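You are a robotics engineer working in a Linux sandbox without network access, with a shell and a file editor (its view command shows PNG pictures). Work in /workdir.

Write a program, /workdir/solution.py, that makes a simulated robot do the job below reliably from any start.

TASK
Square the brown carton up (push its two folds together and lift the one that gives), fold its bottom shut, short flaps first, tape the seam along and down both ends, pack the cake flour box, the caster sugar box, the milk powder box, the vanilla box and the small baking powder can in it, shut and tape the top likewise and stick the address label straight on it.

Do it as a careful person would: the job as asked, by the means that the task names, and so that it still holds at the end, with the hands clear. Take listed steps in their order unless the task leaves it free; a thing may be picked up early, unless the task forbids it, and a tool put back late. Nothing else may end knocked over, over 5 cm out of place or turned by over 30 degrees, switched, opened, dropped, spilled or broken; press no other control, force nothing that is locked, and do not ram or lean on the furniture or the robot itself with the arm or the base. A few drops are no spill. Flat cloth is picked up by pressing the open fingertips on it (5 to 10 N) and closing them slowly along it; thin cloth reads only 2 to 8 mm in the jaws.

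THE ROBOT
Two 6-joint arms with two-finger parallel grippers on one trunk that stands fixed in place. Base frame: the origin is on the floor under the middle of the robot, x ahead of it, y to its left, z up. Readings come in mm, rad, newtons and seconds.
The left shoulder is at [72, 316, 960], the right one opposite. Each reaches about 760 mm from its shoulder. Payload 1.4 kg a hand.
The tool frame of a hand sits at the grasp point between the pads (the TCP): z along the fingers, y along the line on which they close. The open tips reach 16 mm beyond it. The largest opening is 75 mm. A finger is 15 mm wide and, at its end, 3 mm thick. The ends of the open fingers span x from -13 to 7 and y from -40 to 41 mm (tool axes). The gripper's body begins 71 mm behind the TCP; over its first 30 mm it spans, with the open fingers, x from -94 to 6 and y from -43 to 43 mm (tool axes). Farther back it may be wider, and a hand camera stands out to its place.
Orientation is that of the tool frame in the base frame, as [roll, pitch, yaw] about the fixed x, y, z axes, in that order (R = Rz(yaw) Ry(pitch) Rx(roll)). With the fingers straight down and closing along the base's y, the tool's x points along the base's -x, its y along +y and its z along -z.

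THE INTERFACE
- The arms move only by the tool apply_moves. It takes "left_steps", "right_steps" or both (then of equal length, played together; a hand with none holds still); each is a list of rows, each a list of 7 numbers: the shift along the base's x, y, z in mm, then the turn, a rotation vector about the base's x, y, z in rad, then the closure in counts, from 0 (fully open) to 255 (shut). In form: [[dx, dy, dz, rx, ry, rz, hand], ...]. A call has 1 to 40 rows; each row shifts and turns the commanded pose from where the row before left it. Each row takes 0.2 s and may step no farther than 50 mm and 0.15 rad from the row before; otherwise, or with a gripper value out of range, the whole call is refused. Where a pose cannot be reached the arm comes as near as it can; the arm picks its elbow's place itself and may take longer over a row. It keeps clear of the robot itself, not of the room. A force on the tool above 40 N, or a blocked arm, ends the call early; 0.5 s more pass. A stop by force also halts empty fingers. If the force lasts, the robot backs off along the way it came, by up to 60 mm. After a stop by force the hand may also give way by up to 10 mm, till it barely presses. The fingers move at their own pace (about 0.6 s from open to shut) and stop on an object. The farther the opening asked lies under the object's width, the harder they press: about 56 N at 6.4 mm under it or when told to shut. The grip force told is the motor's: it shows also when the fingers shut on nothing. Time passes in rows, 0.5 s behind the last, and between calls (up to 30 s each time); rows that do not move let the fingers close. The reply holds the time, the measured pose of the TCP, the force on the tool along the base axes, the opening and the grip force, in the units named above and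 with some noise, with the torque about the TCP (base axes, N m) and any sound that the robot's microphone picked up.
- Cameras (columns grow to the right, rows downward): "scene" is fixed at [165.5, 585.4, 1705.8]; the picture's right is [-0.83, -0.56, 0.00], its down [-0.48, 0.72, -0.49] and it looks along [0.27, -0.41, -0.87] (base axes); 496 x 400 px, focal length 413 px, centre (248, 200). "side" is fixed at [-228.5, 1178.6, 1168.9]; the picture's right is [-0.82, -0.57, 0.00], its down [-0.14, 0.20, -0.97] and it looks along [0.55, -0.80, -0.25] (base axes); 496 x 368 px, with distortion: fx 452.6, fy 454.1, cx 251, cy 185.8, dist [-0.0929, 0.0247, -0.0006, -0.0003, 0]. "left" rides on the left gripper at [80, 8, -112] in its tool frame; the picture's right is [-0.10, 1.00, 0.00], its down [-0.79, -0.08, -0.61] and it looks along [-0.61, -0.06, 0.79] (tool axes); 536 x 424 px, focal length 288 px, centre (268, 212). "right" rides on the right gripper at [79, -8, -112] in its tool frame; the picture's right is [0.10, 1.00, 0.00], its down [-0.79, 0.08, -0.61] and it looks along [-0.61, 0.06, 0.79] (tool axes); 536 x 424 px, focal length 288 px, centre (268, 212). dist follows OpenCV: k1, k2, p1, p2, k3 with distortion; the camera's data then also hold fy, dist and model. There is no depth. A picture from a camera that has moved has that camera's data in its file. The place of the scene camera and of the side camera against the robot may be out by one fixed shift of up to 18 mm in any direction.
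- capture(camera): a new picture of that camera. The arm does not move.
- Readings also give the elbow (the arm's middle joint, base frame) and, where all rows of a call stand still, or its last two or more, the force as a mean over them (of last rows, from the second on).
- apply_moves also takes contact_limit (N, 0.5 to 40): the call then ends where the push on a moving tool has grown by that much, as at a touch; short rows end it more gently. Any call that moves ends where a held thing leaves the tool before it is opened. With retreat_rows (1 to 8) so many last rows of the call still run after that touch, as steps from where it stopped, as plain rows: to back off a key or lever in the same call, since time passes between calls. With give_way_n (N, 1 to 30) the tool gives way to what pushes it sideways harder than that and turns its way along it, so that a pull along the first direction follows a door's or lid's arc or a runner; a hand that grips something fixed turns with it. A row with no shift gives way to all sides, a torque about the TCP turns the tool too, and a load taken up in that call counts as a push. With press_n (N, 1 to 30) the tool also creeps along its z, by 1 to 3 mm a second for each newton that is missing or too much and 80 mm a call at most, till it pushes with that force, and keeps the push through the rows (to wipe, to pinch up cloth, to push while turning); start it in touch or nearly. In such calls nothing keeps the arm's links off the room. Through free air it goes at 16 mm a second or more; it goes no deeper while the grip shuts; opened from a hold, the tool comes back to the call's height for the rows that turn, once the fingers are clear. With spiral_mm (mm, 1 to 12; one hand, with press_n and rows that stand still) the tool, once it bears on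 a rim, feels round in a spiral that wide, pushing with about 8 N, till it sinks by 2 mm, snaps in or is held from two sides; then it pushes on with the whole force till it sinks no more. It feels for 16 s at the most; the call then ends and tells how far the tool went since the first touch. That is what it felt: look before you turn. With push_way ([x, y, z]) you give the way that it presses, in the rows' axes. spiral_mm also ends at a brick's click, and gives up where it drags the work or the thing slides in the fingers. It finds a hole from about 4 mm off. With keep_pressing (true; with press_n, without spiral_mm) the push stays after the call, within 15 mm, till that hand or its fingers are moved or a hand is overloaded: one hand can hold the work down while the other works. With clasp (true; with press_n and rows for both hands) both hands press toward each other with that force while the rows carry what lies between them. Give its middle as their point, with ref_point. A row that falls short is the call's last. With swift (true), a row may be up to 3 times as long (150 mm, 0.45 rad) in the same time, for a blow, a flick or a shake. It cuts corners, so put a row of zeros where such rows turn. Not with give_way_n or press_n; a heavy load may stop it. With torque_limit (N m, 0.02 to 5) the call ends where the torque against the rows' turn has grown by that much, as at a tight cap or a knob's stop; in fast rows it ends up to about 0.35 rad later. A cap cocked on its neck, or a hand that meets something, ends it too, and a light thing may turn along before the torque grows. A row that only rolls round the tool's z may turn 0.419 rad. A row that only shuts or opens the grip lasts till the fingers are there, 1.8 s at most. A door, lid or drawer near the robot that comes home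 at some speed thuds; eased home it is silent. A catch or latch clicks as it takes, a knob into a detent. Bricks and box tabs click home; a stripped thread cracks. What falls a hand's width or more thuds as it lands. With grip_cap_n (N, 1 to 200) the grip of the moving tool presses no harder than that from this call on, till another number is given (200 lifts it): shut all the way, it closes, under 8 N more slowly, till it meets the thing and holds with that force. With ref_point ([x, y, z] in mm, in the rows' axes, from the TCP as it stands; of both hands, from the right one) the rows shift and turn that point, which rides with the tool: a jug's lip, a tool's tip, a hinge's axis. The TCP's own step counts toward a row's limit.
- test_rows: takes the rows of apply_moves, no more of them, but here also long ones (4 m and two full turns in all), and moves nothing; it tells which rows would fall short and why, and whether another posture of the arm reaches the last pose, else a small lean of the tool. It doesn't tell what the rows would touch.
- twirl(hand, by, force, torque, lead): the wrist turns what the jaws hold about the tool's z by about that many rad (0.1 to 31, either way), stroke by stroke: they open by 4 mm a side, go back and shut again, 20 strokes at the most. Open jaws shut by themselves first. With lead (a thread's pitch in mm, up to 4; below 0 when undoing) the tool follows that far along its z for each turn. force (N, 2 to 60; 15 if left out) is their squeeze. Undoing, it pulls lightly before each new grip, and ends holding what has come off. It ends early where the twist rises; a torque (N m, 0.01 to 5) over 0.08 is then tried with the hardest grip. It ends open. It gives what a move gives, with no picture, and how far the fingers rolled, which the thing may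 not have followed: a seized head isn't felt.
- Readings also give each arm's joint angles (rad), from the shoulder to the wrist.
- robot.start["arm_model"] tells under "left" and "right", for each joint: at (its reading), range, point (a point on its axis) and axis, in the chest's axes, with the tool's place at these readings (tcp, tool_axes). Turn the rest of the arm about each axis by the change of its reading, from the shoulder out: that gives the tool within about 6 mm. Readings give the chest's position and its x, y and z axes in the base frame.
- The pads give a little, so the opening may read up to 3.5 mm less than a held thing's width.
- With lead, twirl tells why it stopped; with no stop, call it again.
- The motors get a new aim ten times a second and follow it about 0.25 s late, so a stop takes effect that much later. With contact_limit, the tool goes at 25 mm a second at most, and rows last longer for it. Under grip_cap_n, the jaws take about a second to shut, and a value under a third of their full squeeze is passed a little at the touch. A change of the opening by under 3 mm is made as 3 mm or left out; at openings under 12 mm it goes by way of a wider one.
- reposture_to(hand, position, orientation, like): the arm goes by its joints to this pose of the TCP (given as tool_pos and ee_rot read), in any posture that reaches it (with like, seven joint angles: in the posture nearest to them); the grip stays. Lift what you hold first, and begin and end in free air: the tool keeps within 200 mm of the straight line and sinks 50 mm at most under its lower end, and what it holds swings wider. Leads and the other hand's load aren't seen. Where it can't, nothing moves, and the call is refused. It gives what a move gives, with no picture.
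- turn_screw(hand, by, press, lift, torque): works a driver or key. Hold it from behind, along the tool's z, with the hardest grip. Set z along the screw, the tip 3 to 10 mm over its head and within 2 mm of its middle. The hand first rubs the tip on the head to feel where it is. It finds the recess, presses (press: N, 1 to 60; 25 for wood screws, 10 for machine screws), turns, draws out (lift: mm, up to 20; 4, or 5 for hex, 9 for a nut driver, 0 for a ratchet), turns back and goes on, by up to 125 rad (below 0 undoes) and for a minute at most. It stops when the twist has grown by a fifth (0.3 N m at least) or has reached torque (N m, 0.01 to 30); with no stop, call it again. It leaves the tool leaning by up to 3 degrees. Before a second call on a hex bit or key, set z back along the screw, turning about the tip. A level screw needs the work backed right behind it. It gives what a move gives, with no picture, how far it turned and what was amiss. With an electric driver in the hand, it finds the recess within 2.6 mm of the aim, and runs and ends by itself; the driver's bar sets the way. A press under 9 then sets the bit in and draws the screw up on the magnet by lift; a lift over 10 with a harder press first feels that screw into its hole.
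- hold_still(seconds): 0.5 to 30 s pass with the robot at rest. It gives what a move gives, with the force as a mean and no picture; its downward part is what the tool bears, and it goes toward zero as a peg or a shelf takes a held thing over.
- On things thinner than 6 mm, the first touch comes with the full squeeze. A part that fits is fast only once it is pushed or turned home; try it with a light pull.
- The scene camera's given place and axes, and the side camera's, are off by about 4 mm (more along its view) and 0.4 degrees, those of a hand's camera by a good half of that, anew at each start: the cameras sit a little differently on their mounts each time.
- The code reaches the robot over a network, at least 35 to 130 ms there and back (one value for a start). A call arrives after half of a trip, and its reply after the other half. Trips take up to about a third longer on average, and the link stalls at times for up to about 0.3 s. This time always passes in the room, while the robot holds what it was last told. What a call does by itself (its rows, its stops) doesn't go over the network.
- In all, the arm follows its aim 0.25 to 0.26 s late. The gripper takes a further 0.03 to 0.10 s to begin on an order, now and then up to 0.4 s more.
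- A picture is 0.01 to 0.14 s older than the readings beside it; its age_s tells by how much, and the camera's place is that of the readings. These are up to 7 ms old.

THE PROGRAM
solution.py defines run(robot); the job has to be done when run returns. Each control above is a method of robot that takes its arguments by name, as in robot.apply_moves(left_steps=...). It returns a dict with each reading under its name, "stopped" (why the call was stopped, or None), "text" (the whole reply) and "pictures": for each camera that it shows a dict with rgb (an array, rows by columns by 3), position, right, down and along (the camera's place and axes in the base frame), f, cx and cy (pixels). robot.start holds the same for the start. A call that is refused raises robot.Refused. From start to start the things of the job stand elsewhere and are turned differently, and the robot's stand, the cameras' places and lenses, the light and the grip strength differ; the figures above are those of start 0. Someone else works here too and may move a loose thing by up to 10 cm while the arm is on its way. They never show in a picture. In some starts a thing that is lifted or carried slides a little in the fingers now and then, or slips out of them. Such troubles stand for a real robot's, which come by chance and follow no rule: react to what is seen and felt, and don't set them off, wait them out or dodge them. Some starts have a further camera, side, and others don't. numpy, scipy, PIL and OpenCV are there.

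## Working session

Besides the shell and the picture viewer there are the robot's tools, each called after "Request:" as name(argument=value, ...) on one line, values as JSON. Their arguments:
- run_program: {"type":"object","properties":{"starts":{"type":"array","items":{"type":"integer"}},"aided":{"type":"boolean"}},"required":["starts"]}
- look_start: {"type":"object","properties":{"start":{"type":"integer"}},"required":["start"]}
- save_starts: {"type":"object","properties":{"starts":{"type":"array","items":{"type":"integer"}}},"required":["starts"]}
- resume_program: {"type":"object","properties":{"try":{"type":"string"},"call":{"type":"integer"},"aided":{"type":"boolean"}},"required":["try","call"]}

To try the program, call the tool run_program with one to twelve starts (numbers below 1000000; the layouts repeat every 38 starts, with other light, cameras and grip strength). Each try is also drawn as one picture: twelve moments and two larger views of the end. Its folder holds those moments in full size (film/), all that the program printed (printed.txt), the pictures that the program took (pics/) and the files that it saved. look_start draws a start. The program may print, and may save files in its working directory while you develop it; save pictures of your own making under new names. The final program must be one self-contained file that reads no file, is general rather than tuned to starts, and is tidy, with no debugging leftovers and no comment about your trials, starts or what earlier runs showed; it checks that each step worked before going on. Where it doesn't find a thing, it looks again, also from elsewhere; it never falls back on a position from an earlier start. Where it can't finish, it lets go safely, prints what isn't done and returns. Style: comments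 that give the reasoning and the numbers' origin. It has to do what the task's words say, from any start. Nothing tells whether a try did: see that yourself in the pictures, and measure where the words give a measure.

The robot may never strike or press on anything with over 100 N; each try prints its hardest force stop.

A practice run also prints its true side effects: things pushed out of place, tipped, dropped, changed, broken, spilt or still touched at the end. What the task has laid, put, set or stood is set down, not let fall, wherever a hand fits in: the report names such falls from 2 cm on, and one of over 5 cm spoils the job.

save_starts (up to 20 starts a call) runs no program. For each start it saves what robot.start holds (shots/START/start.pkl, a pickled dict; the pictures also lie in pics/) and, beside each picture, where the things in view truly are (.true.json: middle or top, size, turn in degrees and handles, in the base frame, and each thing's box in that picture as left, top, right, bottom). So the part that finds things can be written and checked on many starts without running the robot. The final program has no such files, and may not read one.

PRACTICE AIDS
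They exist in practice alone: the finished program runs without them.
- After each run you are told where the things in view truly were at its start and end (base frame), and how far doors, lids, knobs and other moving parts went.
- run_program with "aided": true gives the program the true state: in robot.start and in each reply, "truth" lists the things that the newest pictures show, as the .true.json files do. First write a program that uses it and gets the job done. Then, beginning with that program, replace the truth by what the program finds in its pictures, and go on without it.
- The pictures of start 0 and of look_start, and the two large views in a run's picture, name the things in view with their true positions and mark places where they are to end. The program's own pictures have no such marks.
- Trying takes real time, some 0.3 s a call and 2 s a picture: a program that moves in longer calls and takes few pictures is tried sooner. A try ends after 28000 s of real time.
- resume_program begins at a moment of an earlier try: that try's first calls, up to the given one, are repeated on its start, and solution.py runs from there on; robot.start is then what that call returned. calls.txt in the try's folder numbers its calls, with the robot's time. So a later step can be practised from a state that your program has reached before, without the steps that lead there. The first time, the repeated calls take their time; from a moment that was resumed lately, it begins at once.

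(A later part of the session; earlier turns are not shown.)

```bash
cd /workdir && cat src/f_poses.py src/d_carton.py src/e_things.py src/z_run.py
```

```text
# ----------------------------------------------------------------------------------------------
# How the hands meet the things. The angles keep the gripper's body and camera off the flaps.
# ----------------------------------------------------------------------------------------------
TIP = vec(-3, 0, 16)       # the middle of the shut fingers' end
TIP_CORNERS = np.array(list(product((-13, 7), (-3, 3), (16.0,))))
TOE = vec(7, 0, 16)        # the end of the fingers' straight side
SOLE = vec(-57, 0, -17)    # the middle of their sloping side, which is 110 mm long


def with_point(p, R, point=TIP):
    """The pose that puts a point of the tool at p."""
    return p - R @ point, R


def touching(p, normal, R):
    """The pose in which the shut fingers' foremost corner meets, at p, a face with this normal."""
    return with_point(p, R, TIP_CORNERS[np.argmin(TIP_CORNERS @ (normal @ R))])


def shifted(pose, by):
    return pose[0] + by, pose[1]


def backed(pose, by):
    return shifted(pose, -by * pose[1][:, 2])


def leaning(hand, along, lean, tilt):
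    """Fingers down and closing along a line, their tips leant inward along it and tilted away from the robot."""
    away = cross(along, Z)
    return rot(along, -tilt) @ rot(away, -SIDE[hand] * lean) @ pointing(0, azimuth(away))


def short_flap_push(carton, hand, angle, tilt, gap=0.0, out=56.0):
    """The fingertip on a short flap, so far out from the crease; the hand rights itself as it goes into the carton."""
    crease, way, normal = carton.flap(hand, angle)
    R = leaning(hand, carton.along, np.interp(angle, (-25, 0, 90, 150, 170), (42, 36, 24, 2, -4)), np.interp(angle, (45, 120), (tilt, 10)))
    return with_point(crease + out * way + (CARD + gap) * normal - 20 * carton.away, R, TIP - 3 * SIDE[hand] * Y)


def short_flap_splay(carton, hand, angle, tilt, gap=0.0):
    """The fingertip on a short flap's inner face."""
    crease, way, normal = carton.flap(hand, angle)
    R = leaning(hand, carton.along, np.interp(angle or 0, (-110, 0), (20, 2)), tilt)
    return touching(crease + 56 * way - gap * normal - 15 * (hand == RIGHT) * carton.away, -normal, R)


def flap_pinch(carton, wall, angle, lean, aside, out, bend=0.0):
    """The left jaws round a long flap, aside of its middle and so far out from its crease, leant from its left end."""
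    crease, way, normal = carton.flap(wall, angle)
    inward, along = -way * cosd(bend) - normal * sind(bend), carton.R[:, 0]
    return (crease + out * way + CARD / 2 * normal + aside * along,
            frame(inward * cosd(lean) - along * sind(lean), x=along * cosd(lean) + inward * sind(lean)))


def from_the_end(hand, along, lean):
    """Fingers closing across the seam, leant in from the hand's own end of it."""
    return frame(-Z * cosd(lean) - SIDE[hand] * along * sind(lean), x=SIDE[hand] * along)


def sole_down(p, toe_way, lean):
    """The sloping side laid level at p, the tips toward toe_way: a press 110 mm long."""
    return with_point(p, rot(toe_way, -lean) @ frame(toe_way * sind(37) - Z * cosd(37), x=toe_way), SOLE)


def astride(carton, height, lean):
    """The left fingertips to either side of the seam, 25 mm from its left end."""
    return with_point(carton.top + 85 * carton.along + height * Z, from_the_end(LEFT, carton.along, lean), TOE)


def holding(thing, hold):
    """The tool's pose when it has a thing there; hold is the thing's pose in tool axes."""
    R = thing.R @ hold[1].T
    return thing.p - R @ hold[0], R


def hold_of(thing, pose):
    return pose[1].T @ (thing.p - pose[0]), pose[1].T @ thing.R


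def gun_grasp(gun):
    """The handle taken close behind the roll, where the gun droops least, with the camera toward the roller."""
    return gun.p + gun.R @ vec(-42, HANDLE[1], -6), frame(-gun.R[:, 2], x=gun.R[:, 0])


def gun_pivot_grasp(gun, cant=0, tilt=10):
    """The handle taken the other way round, as the wrist's range allows it where the gun lies."""
    return gun.p + gun.R @ vec(-72, HANDLE[1], 0), gun.R @ rot(X, cant) @ pointing(tilt)


def gun_on(carton, along, height, rake, aside=0.0):
    """The gun with its roller's middle at this place over the seam; with a rake of 0 it points straight down."""
    ahead = -Z * cosd(rake) - carton.along * sind(rake)
    R = np.column_stack([ahead, cross(carton.R[:, 1], ahead), carton.R[:, 1]])
    return GUN.at(carton.top + along * carton.along + height * Z + aside * carton.away - R @ ROLLER, R)


def end_clasp(hand, p, along, gap, tilt):
    """One corner of a fingertip on an end wall, on the line through p. Leant by 34 degrees, the finger still holds."""
    s = SIDE[hand]
    return touching(p + s * (LONG / 2 + CARD + gap) * along, s * along, rot(Z, -s * 12) @ leaning(hand, along, 34 - 12 * sind(tilt), tilt))
# ----------------------------------------------------------------------------------------------
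# The carton: four walls round a parallelogram, and eight flaps. Sizes as measured in pictures.
# ----------------------------------------------------------------------------------------------
LONG, WIDE, HIGH, FLAP, CARD = 220.0, 150.0, 101.0, 75.0, 3.5
UP, DOWN = 1, -1
NEAR, FAR = "near", "far"
WALLS = (LEFT, RIGHT, NEAR, FAR)
OUTWARD = {LEFT: 1, RIGHT: -1, NEAR: 1, FAR: -1}
OPPOSITE = {**OTHER, NEAR: FAR, FAR: NEAR}
FLAPS = list(product((UP, DOWN), WALLS))


class Carton(Thing):
    """Middle p, and axes R: along the seam to the left, toward the robot, and up to the end being worked on.

    skew is the angle by which the end walls have risen from flat (90 degrees: square), and flaps
    holds how far each (end, wall) flap is folded in (90 degrees: shut). taped names the ends that are.
    """

    def __init__(self, p, R, skew=90.0):
        self.p, self.R, self.skew, self.flaps, self.taped = p, R, skew, dict.fromkeys(FLAPS, 0.0), ()

    along = property(lambda self: unit(self.R[:, 0] * [1, 1, 0]))
    away = property(lambda self: cross(self.along, Z))
    stands = property(lambda self: abs(self.R[2, 2]) > 0.5)
    # Short flaps that are folded in keep the walls square; without them the carton shears at a touch.
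    firm = property(lambda self: any(min(self.flaps[end, hand] for hand in SIDE) > 45 for end in (UP, DOWN)))
    top = property(lambda self: self.p + (HIGH / 2 + CARD) * Z)

    def changed(self, by):
        """As for any thing; further figures change the skew and then the flaps' angles."""
        by = np.pad(by, (0, 15 - len(by)))
        return super().changed(by).but(skew=self.skew + by[6], flaps={key: self.flaps[key] + more for key, more in zip(FLAPS, by[7:])})

    def folded(self, **angles):
        """With the named upper flaps at these angles."""
        return self.but(flaps={**self.flaps, **{(UP, wall): angle for wall, angle in angles.items()}})

    def put(self, x, y, heading):
        """Slid to this place, with the seam at this azimuth."""
        return self.at(vec(x, y, self.p[2]), rot(Z, heading - azimuth(self.along)) @ self.R)

    def resting(self, gap=0.0):
        """Raised or lowered till its lowest corner is this far over the table."""
        return self.at(self.p + (TABLE + gap - min(box.corners()[:, 2].min() for box in self.boxes())) * Z, self.R)

    def ends_swapped(self):
        """The same carton, with its sides named as after half a turn about the upright."""
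        return self.but(R=self.R * [-1, -1, 1], flaps={(end, wall): self.flaps[end, OPPOSITE[wall]] for end, wall in FLAPS})

    def faces_swapped(self):
        """The same carton, with its sides named as after half a turn about the seam."""
        return self.but(R=self.R * [1, -1, -1], skew=180 - self.skew, taped=tuple(-end for end in self.taped),
                        flaps={(end, wall): self.flaps[-end, wall if wall in SIDE else OPPOSITE[wall]] for end, wall in FLAPS})

    def encloses(self, p, margin=0.0):
        return (np.abs((p - self.p) @ self.R)[:2] < vec(LONG, WIDE) / 2 + margin).all()

    def wall(self, name):
        """The middle of a wall's inner face, its outward normal, its direction and its width."""
        (along, toward, up), s = self.R.T, OUTWARD[name]
        across = toward * sind(self.skew) + along * cosd(self.skew)
        if name in SIDE:
            return self.p + s * LONG / 2 * along, s * cross(across, up), across, WIDE
        return self.p + s * WIDE / 2 * across, s * toward, along, LONG

    def flap(self, wall, angle=None, end=UP):
        """The middle of a flap's crease, the way from there to its free edge, and its outward normal."""
        angle = self.flaps[end, wall] if angle is None else angle
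        (middle, out, _, _), up = self.wall(wall), end * self.R[:, 2]
        # The short flaps' creases lie one card's thickness farther in, so that the long ones shut over them.
        crease = middle + (HIGH / 2 - CARD * (wall in SIDE)) * up
        return crease, up * cosd(angle) - out * sind(angle), out * cosd(angle) + up * sind(angle)

    def boxes(self):
        """The flaps in the order of FLAPS, then the walls."""
        panels = []
        for end, wall in FLAPS:
            crease, way, normal = self.flap(wall, end=end)
            width = WIDE - 2 * CARD if wall in SIDE else LONG
            panels.append(Box(crease + FLAP / 2 * way + CARD / 2 * normal, frame(way, y=normal), (width, CARD, FLAP)))
        for middle, out, _, width in map(self.wall, WALLS):
            panels.append(Box(middle + CARD / 2 * out, frame(self.R[:, 2], y=out), (width, CARD, HIGH)))
        return panels

    solids = boxes

    def edges(self):
        return box_edges(self.boxes())

    def variants(self):
        return [self.but(skew=self.skew + more) for more in ((0, -8, 8, -16, 16) if self.stands and not self.firm else (0,))]

    def matched(self, views, others):
        if not self.stands:
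            return fitted(self, (10, 10, 2 + 4 * abs(sind(2 * self.skew)), 0, 0, 6, 0.1 * (self.skew - 2)), views, others)
        return fitted(self, (8, 8, 2, 0, 0, 4, 5), views, others, (4, 3, 2, 1.5))

    def refined(self, views, corrected, others):
        """The card's two faces give twin edges, so the fit is also begun 6 mm off. Flaps spring back by
        amounts that differ, so each loose upper one is tried at all angles, with a bonus for the expected one."""
        if not self.stands:
            return self, corrected
        starts = (self.changed(np.r_[6 * way, 0, 0, 0]) for way in (self.along, self.away, -self.along, -self.away))
        carton, corrected = max([(self, corrected), *(start.matched(views, others) for start in starts)], key=lambda fit: merit(*fit, others))
        for k, wall in enumerate(() if UP in self.taped else WALLS):
            def score(angle):
                total, seen = support(carton.folded(**{wall: angle}), corrected, others, range(12 * k, 12 * k + 12), 2.0)
                return total - 0.33 * seen + 8 * (abs(angle - self.flaps[UP, wall]) < 12)
            carton = carton.folded(**{wall: max(np.arange(-68, 105, 4.0), key=score)})
        flaps = [(4 if end == UP else 2) * (end not in self.taped) for end, _ in FLAPS]
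        return fitted(carton, (5, 5, 2, 0.7, 0.7, 3, 4, *flaps), views, others, (3, 2, 2, 1.5, 1.2, 1))
# ----------------------------------------------------------------------------------------------
# The other things, with sizes as measured in pictures. All start at the middle of where they may be.
# ----------------------------------------------------------------------------------------------
TRAY_FLOOR, BOARD_TOP = TABLE + 4, TABLE + 8
FLOUR, SUGAR, MILK, VANILLA, CAN = "cake flour box", "caster sugar box", "milk powder box", "vanilla box", "baking powder can"


def block(middle, *size):
    return Box(middle, np.eye(3), size)


def packet(hue, *size):
    """A box on the tray. Its faces bear white labels, so its colour shows near their rims."""
    rim = np.array([(x, y, 0.5) for x, y in product((-0.46, -0.2, 0.2, 0.46), (-0.43, 0.43))]) * size
    return Thing((450, 420, TRAY_FLOOR + size[2] / 2), [block(0 * Z, *size)], paint=(hue, 0.15, rim))


GOODS = {FLOUR: packet(219, 110, 55, 40), SUGAR: packet(341, 90, 50, 35), MILK: packet(135, 70, 45, 30),
         VANILLA: packet(274, 75, 30, 28),
         # Of the can, the borders of the orange on its lid and side show best.
         CAN: Thing((450, 420, TRAY_FLOOR + 20), (), [(20 * Z, 20.5, 1), (13 * Z, 24.6, -1), (-16 * Z, 24.6, -1)],
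                    [block(0 * Z, 50, 50, 40)], (28, 0.42, np.array(list(product((-10, 10), (-10, 10), (-5, 10))))))}
TRAY = Thing((430, 390, TABLE + 6), [block(0 * Z, 220, 320, 12)])
BOARD = Thing((470, -390, TABLE + 4), [block(0 * Z, 340, 280, 8)])
LEAFLET = Thing((660, 60, TABLE), [Box(rot(Y, 30) @ vec(1, 0, 148.5), rot(Y, 30), (2, 420, 297))],
                bulk=[Box(rot(Y, 30) @ vec(20, 0, 148.5), rot(Y, 30), (40, 420, 297))])
TABLE_EDGE = Thing((290, 0, TABLE), [block(0 * Z, 0.2, 900, 0.2)])
FEEDER = Thing((420, -450, BOARD_TOP + 37), [block(0 * Z, 107, 119, 73)])
LABEL_LENGTH, LABEL_WIDTH = 114.0, 76.0
# Its glaring white looks larger than it is, and so nearer: the label's height is not left to the fit.
LABEL = Thing((390, -450, BOARD_TOP + 75), [block(0 * Z, LABEL_LENGTH, LABEL_WIDTH, 0.4)]).but(spread=(10, 10, 0, 0, 0, 6))
# The tape gun lies on its side: x from the handle to the roller, z up. Tape runs from the roll over the roller.
ROLL, ROLLER, HANDLE = vec(35.5, 9.3, 0), vec(142, -50, 0), vec(-87.5, -17, 0)
GUN = Thing((480, -300, BOARD_TOP + 29), [block(HANDLE, 127, 21, 28)],
            [(ROLL + 23.7 * Z, 53, 1), (ROLL + 23.7 * Z, 37.4, 1), (ROLLER + 24 * Z, 12, 1)],
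            [block(HANDLE, 127, 22, 28), block(ROLL, 100, 100, 58), block(vec(115, -38, 0), 78, 48, 56)],
            (0, 0.3, np.array([ROLL + vec(x, y, 24) for x, y in product((-18, 18), repeat=2)]
                              + [HANDLE + vec(x, 0, 10) for x in (-50, -17, 17, 50)])))


def flat_carton():
    """The carton as it comes: bottom flaps toward the robot, the end walls risen by 2 degrees."""
    return Carton(vec(450, 20, TABLE + CARD + WIDE / 2 * sind(2)), np.column_stack([Y, -Z, -X]), 2.0)


def bulk_of(things, but):
    return [box for name, thing in things.items() if name != but for box in thing.boxes()]
# ----------------------------------------------------------------------------------------------
# The job from beginning to end.
# ----------------------------------------------------------------------------------------------
def get_gun_ready(job):
    move_gun(job, "turn the tape gun", lambda: gun_resting_place(job))


def erect_carton(job):
    job.attempt("square the carton up", lambda: square_up(job), lambda: find_lying(job, job.carton.skew), lambda: is_square(job.carton))


def stand_carton(job):
    lay = job.carton
    job.attempt("stand the carton up", lambda: carry(job, [], shutting(job)), lambda: job.locate(CARTON, job.carton, lay), lambda: job.carton.stands)


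def shut_bottom(job):
    fold_shut(job, 166)


def tape_bottom(job):
    tape_seam(job, [CLASP])


def set_upright(job):
    job.attempt("turn the carton over", lambda: turn_over(job), lambda: find_rolled(job), lambda: UP not in job.carton.taped)


def shut_top(job):
    fold_shut(job, 140)


def tape_top(job):
    tape_seam(job, [])


def put_gun_back(job):
    move_gun(job, "put the tape gun back", lambda: job.gun_home)


STEPS = [("finding the things", look_round), ("readying the tape gun", get_gun_ready), ("squaring the carton up", erect_carton),
         ("standing it up", stand_carton), ("folding the bottom shut", shut_bottom), ("taping the bottom", tape_bottom),
         ("turning the carton over", set_upright), ("packing", pack_goods), ("folding the top shut", shut_top),
         ("taping the top", tape_top), ("sticking the label on", stick_label), ("putting the tape gun back", put_gun_back)]


def run(robot):
    job = Job(robot)
    for k, (_, step) in enumerate(STEPS):
        try:
            step(job)
        except Trouble as trouble:
            print(f"Stopped: {trouble}. Not done: {', '.join(name for name, _ in STEPS[k:])}.")
            break
    job.withdraw()
    with suppress(Trouble):
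        job.travel(PARKED)
```

```bash
cd /workdir && cat src/l_pack.py src/m_label.py
```

```text
# ----------------------------------------------------------------------------------------------
# Packing. The hand is 200 mm long with its camera, so the flaps are first bent out of its way.
# ----------------------------------------------------------------------------------------------
def spreading(carton, hand, tilt, angle, gap=0.0, height=0.0, force=0.0):
    """The left fingertip inside the far flap, the right one inside the near flap."""
    wall = FAR if hand == LEFT else NEAR
    (crease, way, _), inward = carton.flap(wall, angle), -carton.wall(wall)[1]
    R = rot(cross(Z, inward), -10) @ from_the_end(hand, carton.along, tilt)
    return *touching(crease + 52 * way + gap * inward + height * Z, inward, R), -force * inward


SPREAD = {hand: Work(lambda carton, tilt, hand=hand: [{hand: spreading(carton, hand, tilt, 0, 15, 45)}, {hand: spreading(carton, hand, tilt, -22)}],
                     (33, 40)) for hand in SIDE}
SPLAY = Work(lambda carton, *tilts: [{hand: shifted(short_flap_splay(carton, hand, angle, tilt, gap), height * Z) for hand, tilt in zip(SIDE, tilts)}
                                     for angle, gap, height in ((0, 20, 45), (-52, 0, 0))], (12, 24), (26, 38, 14))
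OPENING = [*SPREAD.values(), SPLAY]


def spread_long_flaps(job):
    """Leaning in ever so little, they would jam the short flaps."""
    arrange(job, SPREAD.values(), [SPLAY, *packing(job, SLOTS)])
    carton, tilts = job.carton, {hand: job.choose(SPREAD[hand])[0] for hand in SIDE}

    def stage(angle, *more):
        return {hand: spreading(carton, hand, tilts[hand], angle, *more) for hand in SIDE}

    for arm in job.arm.values():
        arm.grip, arm.touch = SHUT, TIP
    job.approach({hand: pose[:2] for hand, pose in stage(None, 15, 45).items()})
    job.lead_both(stage(None, 15), stage(None, 6), stage(-22, 0, 0, 6), speed=60, wait=2)
    job.pause(CREEP / 2)
    job.lead_both(stage(None, 4), stage(None, 8, 45), speed=70)
    job.locate(CARTON, carton.folded(near=-8, far=-8))
    require(max(job.carton.flaps[UP, NEAR], job.carton.flaps[UP, FAR]) < 1, "a long flap still leans in")


def splay_short_flaps(job):
    """To their stop at 45 degrees, from where they come back to 35. That takes some 6 N."""
    arrange(job, [SPLAY], packing(job, SLOTS))
    carton, tilts = job.carton, dict(zip(SIDE, job.choose(SPLAY)))

    def stage(angle, gap=0.0, height=0.0, force=0.0):
        return {hand: (*shifted(short_flap_splay(carton, hand, angle, tilts[hand], gap), height * Z), force * carton.flap(hand, angle)[2])
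                for hand in SIDE}

    job.approach({hand: pose[:2] for hand, pose in stage(None, 20, 45).items()})
    first = min(carton.flaps[UP, hand] for hand in SIDE)
    job.lead_both(stage(None, 16), stage(None), *(stage(first + share * (-52 - first), force=7 * share) for share in np.linspace(0.2, 1, 5)),
                  speed=70, wait=2)
    job.pause(CREEP / 2)
    job.lead_both(stage(-40, force=2), stage(-25), stage(-25, 25, 30), speed=90)
    job.locate(CARTON, carton.folded(left=-34, right=-34))
    require(max(job.carton.flaps[UP, hand] for hand in SIDE) < -14, "a short flap is still in the way")


# Where the goods go, in this order: along the seam, away from the robot, and over the carton's floor.
# The boxes lie lengthwise in two rows with room for a finger between them; the can stands on the flour.
# The long boxes go to the left end, for there the hand's camera must stay back from the flap.
SLOTS = {FLOUR: (46, 36, 0), SUGAR: (46, -37, 0), MILK: (-47, -40, 0), VANILLA: (-59, 40, 0), CAN: (20, 38, 40)}
GOODS_GRIP = 16     # N: twenty times the heaviest box's weight, and gentle on card


def size_of(name):
    return GOODS[name].bulk[0].size


def slot(carton, name, lean=0.0):
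    """A good in its place; leant, its top tips toward the carton's middle and it stands on its inner edge."""
    (along, away, height), size = SLOTS[name], size_of(name)
    middle = carton.p + along * carton.along + away * carton.away + (height + size[2] / 2 + CARD - HIGH / 2) * Z
    edge, tip = np.sign(away) * size[1] / 2 * carton.away + size[2] / 2 * Z, rot(carton.along, -np.sign(away) * lean)
    return GOODS[name].at(middle - edge + tip @ edge, tip @ np.column_stack([carton.along, -carton.away, Z]))


def goods_grasp(good, pitch, offset, depth=17.0):
    """Across the good's width, the tips so deep; pitched, so that the hand's body rises clear of the right flap."""
    return good.p + good.R @ vec(offset, 0, good.bulk[0].size[2] / 2 + 16 - depth), good.R @ rot(Y, pitch) @ frame(-Z, x=X)


def lowering(carton, name, lean, grasp, heights):
    """The hand so high over a good's place. At the top, the wrist's range asks for a pitch of 25 degrees."""
    good, heights = slot(carton, name, lean), np.minimum(heights, 185 - SLOTS[name][2])
    (p, R), more = goods_grasp(good, *grasp), max(25 - grasp[0], 0)
    return [(p + height * good.R[:, 2], rot(good.R[:, 1], more * max(height - 25, 0) / 160) @ R) for height in heights]


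# The grasps, as pitch and offset, with which the hand's camera clears the left flap and its fingers the right one.
GRASPS = {FLOUR: ((0, -11), (5, -22), (10, -30)), SUGAR: ((0, -11), (5, -20), (10, -28)),
          MILK: ((25, 0), (20, 14), (15, 22), (30, -8)), VANILLA: ((25, 11), (30, 4), (20, 22)), CAN: ((10, 0), (0, 0), (15, 0))}


def picking(good, pitch, offset, turn, cant, righted):
    """Poses at a good, and before and over it.

    Canted sideways, the hand reaches farther; righted from its pitch, it clears the robot. The good tips into line later.
    """
    good = good.changed(vec(0, 0, 0, 0, 0, turn))
    pose, tip = goods_grasp(good, pitch - righted, offset), rot(good.R[:, 0], cant)
    grasp = with_point(pose[0] + pose[1] @ TIP, tip @ pose[1])
    return grasp, shifted(grasp, 32 * tip[:, 2]), shifted(grasp, 42 * tip[:, 2] + 15 * Z)


def best_picking(job, name, grasp, beside):
    """The room that is left at best, and for that the spare opening of the jaws and how the hand is turned."""
    def room(spare, *turns):
        stages = [{LEFT: pose, **beside} for pose in picking(job.things[name], *grasp, *turns)]
        return min(EASY, job.ease(stages, (name, "tray", "table"), size_of(name)[1] + spare))

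    choices = product((22, 14), range(0, 360, 20 if name == CAN else 180), (0, -7, 7, -14, 14, -20, 20), {0, grasp[0]})
    return max(((room(*choice), *choice) for choice in choices), key=lambda c: c[0] + (c[1] - abs(c[3])) / 4 - c[4] / 3)


def packing(job, names):
    """Lowering these goods into the carton, and fetching them from beside its splayed flaps."""
    def works(name):
        poses = picking(job.things[name], *GRASPS[name][0], *best_picking(job, name, GRASPS[name][0], {})[2:])
        return (Work(lambda carton, grasp: [{LEFT: pose} for pose in lowering(carton, name, 12, grasp, (0, 80, 185))], GRASPS[name]),
                Work(lambda carton: [{LEFT: pose, CARTON: carton.folded(left=-38, near=-10, far=-10)} for pose in poses],
                     touches=(*GOODS, "tray", "table", "robot"), slack=np.inf))

    return [work for name in names for work in works(name)]


def way_in(job, name):
    """The lean, the grasp's pitch and offset, and the picking that keep the hand farthest from all else."""
    # Flaps and walls are thickened outward, so that a finger that pokes through one shows as deep in it.
    panels = job.carton.boxes()
    boxes = [Box(panel.p + 38 * panel.R[:, 1], panel.R, panel.size + 76 * Y) for panel in panels[:4] + panels[8:]]
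    boxes += [box for packed in job.packed for box in slot(job.carton, packed).boxes()]
    pickings = {grasp: best_picking(job, name, grasp, {CARTON: job.carton}) for grasp in GRASPS[name]}

    def score(lean, grasp):
        poses = lowering(job.carton, name, lean, grasp, (0, 25, 50, 80, 110, 185))
        gap = min(gaps(arm_balls(LEFT, joints_for(LEFT, *pose)[0], size_of(name)[1] + 6), boxes).min() for pose in poses[:-1])
        reach = min(job.arm[LEFT].room(pose) for pose in poses)
        room, *_, righted = pickings[grasp]
        return min(gap, 8) + 2 * min(room, ENOUGH) + 300 * min(reach, 0.05) - 0.05 * lean - 0.1 * (abs(grasp[1]) + righted)

    lean, grasp = max(product((8, 11, 14), pickings), key=lambda choice: score(*choice))
    return lean, *grasp, *pickings[grasp][1:]


def has_good(job, name):
    return abs(job.arm[LEFT].width + 1 - size_of(name)[1]) < 4


def let_go_of(job, name):
    arm, wider = job.arm[LEFT], jaws(max(size_of(name)[1] + 9, job.arm[LEFT].width + 6))
    arm.held, arm.load = None, (0.0, 0 * Z)
    job.grip({LEFT: wider}, wait=3)
    job.grip({LEFT: wider}, wait=1, grip_cap_n=200)


def stow(job, name, lean, grasp):
    job.bring(LEFT, lambda carton: lowering(carton, name, lean, grasp, [185])[0])
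    require(has_good(job, name), "it slipped out of the fingers")
    # A hand that stops short has set the good on its neighbour: there is room toward the right end.
    for along in (0, -9):
        low, down = (shifted(pose, along * job.carton.along) for pose in lowering(job.carton, name, lean, grasp, (42, -1)))
        job.lead(LEFT, low, speed=90, wait=1)
        job.settle(LEFT, tries=1)
        job.lead(LEFT, down, speed=40, wait=1)
        if job.arm[LEFT].pose()[0][2] < down[0][2] + 13:
            break


def note_packed(job, name):
    job.packed.append(name)
    job.forget(name)


def look_inside(job, name):
    """Look down into the carton, along its seam: for the good in its place, then anywhere.

    The walls hide much of it, so a low merit will do; an empty place gives up to 0.22, and the whole floor 0.32.
    """
    carton, views = job.carton, []
    swing = azimuth(carton.along) - job.bearing(LEFT, carton.p)
    for more, far, turns, least in ((0, 24, range(-12, 13, 4), 0.27), (-15, 150, range(0, 180, 10), 0.36)):
        views += job.pictures(carton.p - 20 * Z, [LEFT], swing + more, 340, 65)
        good, sure = found(slot(carton, name), views, bulk_of(job.things, name), grid(far, far, 6), turns)
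        if sure >= least and carton.encloses(good.p):
            return note_packed(job, name)


def pack(job, name):
    waiting = [other for other in SLOTS if other not in job.packed]
    arrange(job, packing(job, [name]), packing(job, waiting[1:]))
    arm, size, good = job.arm[LEFT], size_of(name), job.things[name]
    lean, pitch, offset, spare, turn, cant, righted = way_in(job, name)
    grasp, before, over = picking(good, pitch, offset, turn, cant, righted)
    depth = 17 + size[1] / 2 * sind(abs(cant))
    held = Box(*hold_of(good, goods_grasp(good, pitch - righted, offset, depth)), size)
    arm.grip, arm.touch = jaws(size[1] + spare), 0 * Z
    job.approach({LEFT: over}, name)
    job.lead(LEFT, before, wait=1)
    job.settle(LEFT, tries=2)
    job.lead(LEFT, grasp, speed=60, wait=1)
    try:
        job.grip({LEFT: SHUT}, wait=6, grip_cap_n=GOODS_GRIP)
        require(has_good(job, name), "the fingers missed it")
        # The goods weigh about as much as water does, less two fifths.
        arm.held, arm.load = np.column_stack([held.corners(), np.full(8, 4)]), (size.prod() / 170000, held.p)
        del job.room.things[name]
        job.lead(LEFT, before, over, speed=100)
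        stow(job, name, lean, (pitch, offset, depth))
    except Trouble:
        if has_good(job, name):
            job.withdraw()
            job.travel({LEFT: over})
            job.lead(LEFT, before, grasp, speed=60, wait=2)
        elif arm.held is not None:
            good = job.under_hand(LEFT, good, (held.p, held.R))
        let_go_of(job, name)
        job.note(name, good)
        raise
    let_go_of(job, name)
    job.note(name, slot(job.carton, name))
    job.lead(LEFT, *lowering(job.carton, name, lean, (pitch, offset, depth), [175]), speed=100)
    job.locate(CARTON)
    look_inside(job, name)
    require(name in job.packed, "it does not show in the carton")


def pack_goods(job):
    def look_for(name):
        good = job.things[name]
        if job.locate(CARTON).encloses(good.p, 40):
            look_inside(job, name)
        if name not in job.packed:
            neighbours = [other for other in ("tray", *SLOTS) if other != name and other not in job.packed]
            if job.carton.encloses(job.locate_with(neighbours, name, good, good.changed(vec(0, 0, 0, 0, 0, 90)), hands=[LEFT]).p):
                note_packed(job, name)

    job.attempt("spread the long flaps", lambda: spread_long_flaps(job))
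    job.attempt("splay the short flaps", lambda: splay_short_flaps(job))
    for name in SLOTS:
        job.attempt(f"pack the {name}", lambda: pack(job, name), lambda: look_for(name), lambda: name in job.packed)
# ----------------------------------------------------------------------------------------------
# The label. As the leaflet shows it: lengthwise on one long flap, centred, from the edge to the seam.
# ----------------------------------------------------------------------------------------------
LABEL_BITE = 20.0    # the label overhangs the feeder's peel bar by some 28 mm
LABEL_BALLS = np.array(list(product((-13, 37, 87), (-30, 30), (-8,), (16.0,))))


def label_axes(skew):
    """The tool's axes in those of the pinched end; the hand is skewed to stay clear of the robot."""
    return rot(Z, skew) @ frame(X, y=Z)


def label_jaws(pitch):
    """The opening at which the upper fingertip passes 6 mm over the label while the lower one is 4 mm under it."""
    return (LABEL_BITE * sind(pitch) + 10) / cosd(pitch)


def label_pinch(label, skew, pitch, width, bend=0.0, back=0.0, height=0.0):
    """The lower finger's face under the free end, which is bent up about the first third; or so far back from there and over it."""
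    end = label.p + label.R @ (LABEL_LENGTH / 3 * vec(-0.5 - cosd(bend), 0, sind(bend)) + vec(-back, 0, height))
    R = label.R @ rot(Y, pitch)
    return with_point(end + R @ vec(LABEL_BITE, 0, width / 2), R @ label_axes(skew))


def before_label(label, pitch, skew, height):
    return label_pinch(label, skew, pitch, label_jaws(pitch), 0, LABEL_BITE * cosd(pitch) + 7, height)


class HangingLabel(Thing):
    """The label in the jaws, with p at the fingertips: from its pinched third on, the other two droop."""

    spread = (5, 5, 2, 2, 2, 4, 8, 8)

    def __init__(self, p, R):
        self.p, self.R, self.droops = p, R, vec(15, 3)

    def changed(self, by):
        by = np.pad(by, (0, 8 - len(by)))
        return super().changed(by).but(droops=self.droops + by[6:])

    def boxes(self):
        thirds, start = [], -LABEL_BITE * X
        for droop in np.cumsum([0, *self.droops]):
            R = rot(Y, droop)
            thirds.append(Box(start + LABEL_LENGTH / 6 * R[:, 0], R, (LABEL_LENGTH / 3, LABEL_WIDTH, 0.4)))
            start = start + LABEL_LENGTH / 3 * R[:, 0]
        return self.placed(thirds)

    solids = boxes

    def edges(self):
        """Its outline: the creases between the thirds do not show."""
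        ends, faces = box_edges(self.boxes())
        kept = [12 * third + edge for third in range(3) for edge in range(4)] + [4, 6, 29, 31]
        return ends[kept], faces[kept]


def label_place(carton):
    """On the long flap to the right, its free end toward the robot."""
    along = carton.along * np.sign(carton.along[0])
    return LABEL.at(carton.top + 36 * cross(along, Z), np.column_stack([along, cross(Z, along), Z]))


def laying(carton, hold, back, height):
    """The hand with the label's far end dipped by 25 degrees, the pinched end so far back from its place and over it."""
    place = label_place(carton)
    return holding(place.at(place.p + place.R @ vec(LABEL_BITE - LABEL_LENGTH / 2 - back, 0, height), place.R @ rot(Y, 25)), hold)


def label_press(carton, tilt, along, height):
    place = label_place(carton)
    return touching(place.p + place.R @ vec(along, 0, height), Z, pointing(tilt, azimuth(place.p - vec(60, -300, 0))))


# The far end touches first; then the hand comes down on an arc about it, opens a little and draws back.
LAYING_ARC = (-18, 85), (-16, 52), (-7, 35), (-2, 20), (0, 6)
DRAWING_BACK = (12, 9), (40, 10), (60, 50)
PINCHING = Work(lambda label, *choice: [{RIGHT: before_label(label, *choice, height)} for height in (-4, 40, 90)],
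                (35, 45, 53, 60, 65), (15, 24, 5), touches=(ADDRESS, LABEL_FEEDER), width=40, enough=2 * ENOUGH)
PRESSING = Work(lambda carton, tilt: [{RIGHT: label_press(carton, tilt, along, height)} for along, height in ((-45, 0), (45, 0), (0, 40))],
                (20, 32, 44), touches=(ADDRESS,))


def take_label(job, pitch, skew):
    """The hand cannot lie level here. So the lower finger first lifts the free end, which the jaws then bend down."""
    label, arm, width = job.things[ADDRESS], job.arm[RIGHT], label_jaws(pitch)

    def pose(opening, bend, height=0.0):
        return *label_pinch(label, skew, pitch, opening, bend, 0, height), 0 * Z, jaws(opening)

    arm.grip, arm.touch = jaws(width), TIP
    job.approach({RIGHT: before_label(label, pitch, skew, 40)}, ADDRESS)
    view = job.look(RIGHT)
    view.doubt = ON_HAND
    label = fitted(label, (4, 4, 4, 0, 0, 2), [view], [], CLOSE_REACHES)[0]
    job.lead(RIGHT, before_label(label, pitch, skew, -4), speed=60, wait=1)
    job.settle(RIGHT, tries=2)
    job.lead(RIGHT, pose(width, 0, -4), speed=30, wait=1)
    job.lead(RIGHT, *(pose(share * width, (1 - share) * pitch) for share in np.linspace(0.9, 0, 10)), speed=15, wait=3)
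    require(arm.width < 2, "the fingers caught the feeder")
    del job.room.things[ADDRESS]
    arm.held = carried(LABEL_BALLS, TIP, label_axes(skew).T)
    job.lead(RIGHT, pose(0, pitch, 40), pose(0, pitch, 85), speed=40, wait=1)


def measure_label(job, hold):
    """The other hand's camera tells whether the label came along, and how it has shifted and turned between the pads."""
    arm, views = job.arm[RIGHT], []
    guess, arm.held = HangingLabel(arm.point(hold[0]), arm.pose()[1] @ hold[1]), LABEL_BALLS[:0]
    for swing in (0, -40, 30):
        views += job.pictures(guess.p + 45 * guess.R[:, 0] - 10 * Z, [LEFT], swing, 330)
        label, sure = found(guess, views, [], grid(16, 16, 4), range(-12, 13, 4))
        if sure >= SURE:
            p, R = hold_of(label, guess.pose)
            return hold[0] + hold[1] @ (p * [1, 1, 0]), hold[1] @ rot(Z, azimuth(R[:, 0]))
    raise Trouble("the label is not in the fingers")


def lay_label(job):
    arm, (pitch, skew) = job.arm[RIGHT], job.choose(PINCHING, job.things[ADDRESS])
    hold = TIP, label_axes(skew).T
    works = [Work(lambda carton: [{RIGHT: laying(carton, hold, *place)} for place in LAYING_ARC[::4] + DRAWING_BACK[1:]]), PRESSING]
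    arrange(job, works, headings=range(35, 81, 5))
    take_label(job, pitch, skew)
    try:
        job.bring(RIGHT, lambda carton: laying(carton, hold, *LAYING_ARC[0]))
        hold = measure_label(job, hold)
        job.lead(RIGHT, *(laying(job.carton, hold, *place) for place in LAYING_ARC), speed=30, wait=1)
    finally:
        arm.held = None
    job.grip({RIGHT: jaws(10)}, wait=4)
    job.lead(RIGHT, *(laying(job.carton, hold, *place) for place in DRAWING_BACK), speed=30)


def press_label(job):
    carton, arm, (tilt,) = job.carton, job.arm[RIGHT], job.choose(PRESSING)
    arm.grip, arm.touch = SHUT, TIP
    job.approach({RIGHT: label_press(carton, tilt, 0, 40)})
    for along in (38, 0, -38):
        job.lead(RIGHT, *((*label_press(carton, tilt, along, height), -force * Z) for height, force in ((15, 0), (-2, 0), (-2, 7))), speed=40, wait=3)
        job.lead(RIGHT, (*label_press(carton, tilt, along, 0), 0 * Z), label_press(carton, tilt, along, 15), speed=60)
    job.lead(RIGHT, label_press(carton, tilt, -38, 40))
    label = job.locate(ADDRESS, label_place(carton))
    return abs(azimuth(label.R.T @ label_place(carton).R[:, 0]))


def stick_label(job):
    def look_again():
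        job.locate(CARTON)
        job.locate_with([LABEL_FEEDER], ADDRESS, hands=[RIGHT])

    job.attempt("lay the label on", lambda: lay_label(job), look_again)
    require(job.attempt("press the label down", lambda: press_label(job)) < 6, "the label is askew")
```

```bash
cd /workdir && cat src/k_move.py && cat mock.py && cat mall.sh stub.sh
```

```text
# ----------------------------------------------------------------------------------------------
# Moving the erect carton with two fingertips: sliding it, turning it round, and turning it over.
# ----------------------------------------------------------------------------------------------
# The very end of a finger slides on card with next to no friction. Its outer side holds, as long as the wall's
# normal is 1.3 times nearer to the closing direction than to the fingers'. These turns do, for a normal along x.
POKE_TURNS = [rot(X, swing) @ rot(Y, lean) @ frame(-Z, y=X) @ rot(Z, roll + half)
              for lean, rolls in ((33, (-22, 0, 22)), (24, (-50, -25, 0, 25, 50)), (15, (-66, -45, 45, 66)))
              for roll, half, swing in product(rolls, (0, 180), range(-75, 76, 15))]


def poke(p, normal, R):
    """The fingers' end is centred on p, so that it rolls from corner to corner and does not drag the wall along."""
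    return with_point(p - ((TIP_CORNERS - TIP) @ (normal @ R)).min() * normal, R)


def pokes(job, hand, spots):
    """The smoothest run of poses that keeps a fingertip on the spots (point, normal, carton), for as many as can be reached."""
    fixed, layers, total, last = job.room.boxes(but=(CARTON,)), [], None, None
    for p, normal, carton in spots:
        options, boxes, to_wall = [], fixed + carton.boxes(), rot(Z, azimuth(normal))
        for pose in (poke(p, normal, to_wall @ R) for R in POKE_TURNS):
            q, room = joints_for(hand, *pose, job.arm[hand].offset)
            if room > 0.1 and (last is None or np.linalg.norm(last - q * JOINT_LEVER, axis=1).min() < 260):
                # The farther from the touch, the more room is asked for.
                balls = arm_balls(hand, q, 0)
                far = np.linalg.norm(balls[:, :3] - p, axis=1)
                gap = gaps((balls + np.outer(np.clip(0.12 * far - 3, 0, 14), (0, 0, 0, 1)))[far > 26], boxes).min()
                if gap > 0 and job.arm[hand].room(shifted(pose, 22 * normal)) > 0.02:
                    options.append((pose, q * JOINT_LEVER, 60 * max(0, 0.4 - room) + 6 * max(0, 4 - gap)))
        if not options:
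            break
        poses, postures, costs = zip(*options)
        sums = np.zeros((len(poses), 1)) if last is None else total + (cdist(postures, last) / 20) ** 2
        total, last = sums.min(1) + costs, np.array(postures)
        layers.append((poses, sums.argmin(1)))
    way, k = [], layers and total.argmin()
    for poses, before in reversed(layers):
        way.insert(0, poses[k])
        k = before[k]
    return way


def clasping(job, states, wall, height, asides):
    """Take the carton through these states between the right fingertip on a wall and the left one opposite.

    They lie so far over the walls' middles and, anticlockwise, aside of them. Returns for how many states the arms' reach
    lasts, and the function that does it. A squeeze of 8 N holds 5 N; the table's friction on the full carton is some 2 N.
    """
    def spot(state, name, aside):
        middle, normal, _, _ = state.wall(name)
        return middle + CARD * normal + aside * cross(Z, normal) + height * Z, normal, state

    spots = {hand: [spot(state, name, aside) for state in states] for hand, name, aside in zip(SIDE, (OPPOSITE[wall], wall), asides)}
    ways = {hand: pokes(job, hand, spots[hand]) for hand in SIDE}
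    count = min(map(len, ways.values()))

    def stage(k, gap, squeeze=0.0):
        return {hand: (*shifted(ways[hand][k], gap * spots[hand][k][1]), -squeeze * spots[hand][k][1]) for hand in SIDE}

    def act():
        for arm in job.arm.values():
            arm.grip, arm.touch = SHUT, TIP
        job.approach({hand: pose[:2] for hand, pose in stage(0, 20).items()})
        job.lead_both(stage(0, -4), speed=40, wait=1)
        job.lead_both(*(stage(k, -4, 8) for k in range(count)), speed=60, wait=2)
        job.lead_both(stage(count - 1, 0), stage(count - 1, 22), speed=50)
        job.locate(CARTON, states[count - 1])

    return count, act


def on_the_way(carton, goal, turn):
    shares = np.linspace(0, 1, int(abs(turn) / 16) + 3)
    return [carton.put(*(carton.p + share * (goal.p - carton.p))[:2], azimuth(carton.along) + share * turn) for share in shares]


def slide_carton(job, goal):
    """Clasp it by the middles of its end walls; where flaps overhang them, by its long walls, or beside or under the flaps."""
    states, plans = on_the_way(job.carton, goal, azimuth(goal.along) - azimuth(job.carton.along)), []
    for wall, height, aside in ((RIGHT, 5, 0), (NEAR, 10, 0), (RIGHT, 10, 56), (NEAR, 10, 60), (RIGHT, -30, 0)):
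        plans.append(clasping(job, states, wall, height, (aside, -aside)))
        if plans[-1][0] == len(states):
            break
    count, act = max(plans, key=lambda plan: plan[0])
    require(count > 1, "the fingers cannot get at the carton's walls")
    act()


def turning_stroke(job, goal, most):
    """Clasp two opposite walls and turn the carton anticlockwise; 6 mm off their middles the squeeze itself helps."""
    carton, plans = job.carton, []
    for wall in WALLS:
        # The right fingertip can follow its wall from the side near the robot round to the far side.
        start = azimuth(carton.wall(wall)[1])
        turn = min(most, -35 - start)
        if start > -168 and turn > 5:
            states = on_the_way(carton, goal, turn)
            count, act = clasping(job, states, wall, 20, (6, 6))
            plans.append((turn * (count - 1) / (len(states) - 1), act))
    turn, act = max(plans, key=lambda plan: plan[0], default=(0, None))
    require(turn > 5, "the fingers cannot get at the carton's walls")
    act()


def turn_round(job, goal):
    """Turn the carton anticlockwise till it stands as the goal does, with its ends swapped."""
    def missing():
        return (azimuth(goal.along) + 180 - azimuth(job.carton.along) + 45) % 360 - 45

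    for _ in range(6):
        if missing() < 9:
            return job.note(CARTON, job.carton.ends_swapped())
        job.attempt("turn the carton round", lambda: turning_stroke(job, goal, missing()), done=lambda: missing() < 9)
    raise Trouble("could not turn the carton round")


def arrange(job, works, later=(), headings=HEADINGS):
    """See to it that the carton stands square, where these works can be done, and if it can be the later ones too."""
    for _ in range(3):
        carton = job.carton
        if not job.suits(works, carton):
            goal = job.standing_place(works, later, carton, headings)
            elsewhere = distance(goal.pose, carton.pose) > 10
            if elsewhere and carton.firm:
                slide_carton(job, goal)
            elif elsewhere:
                carry(job, works, later)
        # Pushed at its ends, a carton that is more than 7 degrees out of square folds up.
        if not job.carton.firm and abs(job.carton.skew - 90) > 5:
            handle(job, SHEAR, job.carton)


def pivot_of(carton):
    """Where the carton is to hang: 41 mm from its middle toward the open end, which is 30 mm beyond its centre of gravity.

    Bottom up, it has to begin tipping while it still rests on the table, else it breaks loose late and swings wildly.
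    For that the pivot lies 20 mm aside: the carton's 1.2 N then outdo the fingertips' friction of about 15 N mm.
    """
    return carton.p - 41 * carton.taped[0] * (carton.R[:, 2] + 0.49 * carton.stands * carton.away)


def pivot_stages(carton, tilts, places):
    """The fingertips on the end walls, at each (away from the pivot, height over the table, gap)."""
    under = pivot_of(carton) * [1, 1, 0] + TABLE * Z
    return [{hand: end_clasp(hand, under + away * carton.away + height * Z, carton.along, gap, tilt) for hand, tilt in zip(SIDE, tilts)}
            for away, height, gap in places]


# Its corners lie up to 137 mm from the pivot. It hangs 30 degrees short of upright, and is rolled the rest on the table.
HANGING = 152
ROLLING_OFF = ((-55, HANGING), (-52, 142), (-20, 124), (0, 97))
CLASP_TILTS = ((20, 34), (20, 45), (34, 34), (10, 45))
CLASP = Work(lambda carton, tilts: pivot_stages(carton.but(taped=(UP,)), tilts, ((0, 80, 24), (15, HANGING, 0))), CLASP_TILTS)
UNCLASP = Work(lambda carton, tilts: pivot_stages(carton, tilts, ((*ROLLING_OFF[0], 0), (*ROLLING_OFF[-1], 24))), CLASP_TILTS)


def rolled(carton, angle):
    """With its taped end turned so far away from the robot, from straight up."""
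    R = rot(carton.along, angle) @ np.column_stack([carton.along, -carton.away, Z])
    carton = (carton if UP in carton.taped else carton.faces_swapped()).at(carton.p, R).resting()
    return carton.faces_swapped() if angle == 180 else carton


def find_rolled(job):
    """Upright and bottom up, the carton has the same outline; the tape on top tells them apart."""
    carton = job.locate(CARTON, job.carton, *(rolled(job.carton, angle) for angle in (180, 90, -90)))
    if carton.stands:
        seam = rolled(carton, 0).top + np.outer(range(-90, 91, 15), carton.along)
        bottom_up = tape_on(job.pictures(carton.p + 20 * Z, SIDE), seam, carton.away, Z).mean() > 0.6
        if bottom_up != (UP in carton.taped):
            job.locate(CARTON, rolled(carton, 0 if bottom_up else 180))


def turn_over(job):
    """Lifted by two fingertips, the carton tips over between them by itself, whether it stands bottom up or lies on a side."""
    arrange(job, [CLASP])
    carton = job.carton
    goal = job.standing_place([UNCLASP], [*OPENING, *packing(job, SLOTS)], rolled(carton, 180), range(100, 131, 5))
    (tilts,) = job.choose(Work(lambda state, tilts: CLASP.stages(state, tilts) + UNCLASP.stages(goal, tilts), CLASP_TILTS))
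    # From its side it hangs straight, so it is set down with no more roll than the way it came asks for.
    way = 1 if carton.stands else 0.4 * np.sign(carton.R[:, 2] @ carton.away)
    low = pivot_of(carton)[2] - TABLE

    def stage(state, away, height, gap=-3.0, squeeze=5.0):
        poses, = pivot_stages(state, tilts, [(way * away, height, gap)])
        return {hand: (*pose, squeeze * (0.12 * Z - SIDE[hand] * state.along)) for hand, pose in poses.items()}

    for arm in job.arm.values():
        arm.grip, arm.touch = SHUT, TIP
    job.approach({hand: pose[:2] for hand, pose in stage(carton, 0, low, 24).items()})
    job.lead_both(stage(carton, 0, low, -5, 0), speed=40, wait=1)
    job.lead_both(stage(carton, 0, low), speed=40, wait=2)
    job.lead_both(stage(carton, 15, low + 12), stage(carton, 15, 115), speed=30)
    # Slowly while its corners pass under the pivot, for little damps the swing.
    job.lead_both(stage(carton, 15, HANGING), speed=10, wait=4)
    job.note(CARTON, goal)
    job.lead_both(stage(goal, *ROLLING_OFF[0]), speed=40, wait=3)
    job.lead_both(*(stage(goal, *place) for place in ROLLING_OFF[1:]), speed=25, wait=2)
    job.lead_both(*(stage(goal, *ROLLING_OFF[-1], gap, 0) for gap in (0, 25)), speed=50)
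    find_rolled(job)
    require(UP not in job.carton.taped, "the carton did not tip over")
# dry run on a layout: the arms go exactly where they are aimed and things are where they are expected
import sys,time,traceback,pickle
from lay import *
import sol
class Link:
    def __init__(s,n): s.start=pickle.load(open(f'/workdir/shots/{n}/start.pkl','rb')); s.t=0; s.n=0
    def hold_still(s,seconds): s.t+=seconds
VERB=len(sys.argv)>2 and sys.argv[2]=='v'
class Mock(Job):
    def send(s,rows,**k):
        for h in rows:
            a=s.arm[h]; a.grip=rows[h][-1][2]; a.command=rows[h][-1][:2]; a.q=a.reading_for(a.aim); a.read_pose=pose_at(h,a.q); a.width=75*(1-a.grip/255)
            if a.held is not None and h==LEFT: a.width=s.w
        s.heard='rip'
        s.link.t+=.2*len(rows[h])+.6; s.link.n+=1
    def settle(s,*a,**k): pass
    def look(s,h): s.pics+=1; return Link.__new__(Link)
    def confirm(s,n,*h): s.pics+=len(h)
    def locate(s,name,*g,hands=SIDE,sides=1):
        g=g[0] if g else s.things[name]; s.note(name,g); s.pictures(g.p+20*Z,[h for h in hands if s.arm[h].held is None]); return g
    def best_place(s,*a):
        s.np=getattr(s,'np',0)+1; return Job.best_place(s,*a)
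    def choose(s,work,thing=None):
        e,c=s.best_choice(work,thing or s.carton); s.eases.append((round(e),sys._getframe(1).f_code.co_name.replace('<dictcomp>',sys._getframe(2).f_code.co_name),c)); return c
    def follow(s,paths,*a,**k):
        for i in range(len(next(iter(paths.values())))):
            B={h:(arm.balls(joints_for(h,*paths[h][i][:2])[0]) if h in paths else arm.balls()) for h,arm in s.arm.items()}
            f=sys._getframe(1)
            while f.f_code.co_name in('lead','lead_both','shift','travel','approach','pictures','locate'): f=f.f_back
            w={'l|r':apartness(B[LEFT],B[RIGHT])-20}
            for h in paths:
                for n,b in s.room.things.items():
                    if n not in(CARTON,'table') and n not in GOODS and not(n in(TAPE_GUN,'board') and 'gun' in f.f_code.co_name) and not(n in(ADDRESS,LABEL_FEEDER) and 'label' in f.f_code.co_name) and not(n=='tray' and f.f_code.co_name=='pack'): w[h[0]+'|'+n]=gaps(B[h],b).min()
            for n,v in w.items():
                if v<2: key=f.f_code.co_name+':'+n; s.near[key]=min(s.near.get(key,9),round(v))
        return Job.follow(s,paths,*a,**k)
    def attempt(s,what,step,*a,**k): return step()
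sol.require=lambda g,t:None if g or not any(w in str(t) for w in('cannot get','no place','no room')) else (_ for _ in ()).throw(Trouble(t))
sol.measure_hold=lambda job:None
sol.measure_label=lambda job,hold:(job.pictures(job.arm[RIGHT].point(hold[0]),[LEFT],0,330),hold)[1]
sol.found=lambda t,*a:(t,1.)
sol.fitted=lambda t,s,v,*a:(t,v)
sol.tape_on=lambda v,p,*a:np.full(len(p),sys._getframe(1).f_code.co_name!='find_rolled')
way0=sol.way_in
def _way(job,name):
    r=way0(job,name); lean,pitch,offset=r[:3]; panels=job.carton.boxes()
    boxes=[Box(p.p+38*p.R[:,1],p.R,p.size+76*Y) for p in panels[:4]+panels[8:]]+[b for k in job.packed for b in slot(job.carton,k).boxes()]
    poses=lowering(job.carton,name,lean,(pitch,offset),(0,25,50,80,110,185))
    gap=min(gaps(arm_balls(LEFT,joints_for(LEFT,*p)[0],size_of(name)[1]+6),boxes).min() for p in poses[:-1]); reach=min(job.arm[LEFT].room(p) for p in poses)
    pick=best_picking(job,name,(pitch,offset),{CARTON:job.carton})[0]
    if VERB or gap<0 or reach<.04 or pick<3 or r[-1]: job.near['%s%s g%.0f r%.0f p'%(name.split()[-2],tuple(int(x) for x in r),gap,100*reach)]=pick
    return r
sol.way_in=_way
slide0=sol.slide_carton
def _slide(job,goal): job.near['SLIDE@%s'%sys._getframe(2).f_code.co_name]=np.linalg.norm(goal.p-job.carton.p); slide0(job,goal)
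sol.slide_carton=_slide
def dry(n,upto=99):
    j=Mock(Link(n)); j.pics=0; j.w=40; j.eases=[]; j.near={}; th=layout(n); j.table_edge=th.pop('edge').p[0]; t0=time.time()
    for k,t in th.items(): j.note({'gun':TAPE_GUN,'label':ADDRESS,'feeder':LABEL_FEEDER}.get(k,k),t)
    for h in SIDE: j.arm[h].aim=survey_pose(h,*SURVEY[-1])
    out=['from %.0f,%.0f,%.0f'%(*j.carton.p[:2],azimuth(j.carton.along))]
    for name,step in STEPS[1:upto]:
        t=time.time()
        try: step(j)
        except Trouble as e: out.append('FAIL %s: %s @%s'%(step.__name__,e,[f.name for f in traceback.extract_tb(sys.exc_info()[2]) if f.name not in('<lambda>','attempt','dry')][1:])); break
        c=j.carton; s='%.0f,%.0f,%.0f'%(*c.p[:2],azimuth(c.along))
        if VERB: print(step.__name__,s,'%.0fs'%(time.time()-t),j.link.n,j.link.t)
        if step.__name__ in('erect_carton','stand_carton','set_upright','shut_top','stick_label'): out.append(s)
    print(n,'e%.0f'%j.table_edge,*out,'| low',*['%s%s=%d'%(f,'' if not VERB else c,e) for e,f,c in j.eases if e<6 or VERB],'| near',*['%s=%d'%k for k in j.near.items()],'| %.0fs'%(time.time()-t0),*([j.link.n,j.link.t,j.pics] if VERB else []),flush=True)
    return j
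if __name__=='__main__':
    for n in eval(sys.argv[1]): dry(n,int(os.environ.get('UPTO',99)))
cd /workdir; export OPENBLAS_NUM_THREADS=1; python3 build.py; rm -f v/m0.txt v/m1.txt
python3 mock.py "list(${1:-range(38)})[::2]" > v/m0.txt 2>&1 &
python3 mock.py "list(${1:-range(38)})[1::2]" > v/m1.txt 2>&1; wait; cat v/m0.txt v/m1.txt | sort -n
cd /workdir; python3 build.py
cat > solution.py <<E
import sys; sys.path.insert(0,'/workdir')
from dev import *
def run(robot): main(robot,$1)
E
python3 -c "import solution" && echo ok
```

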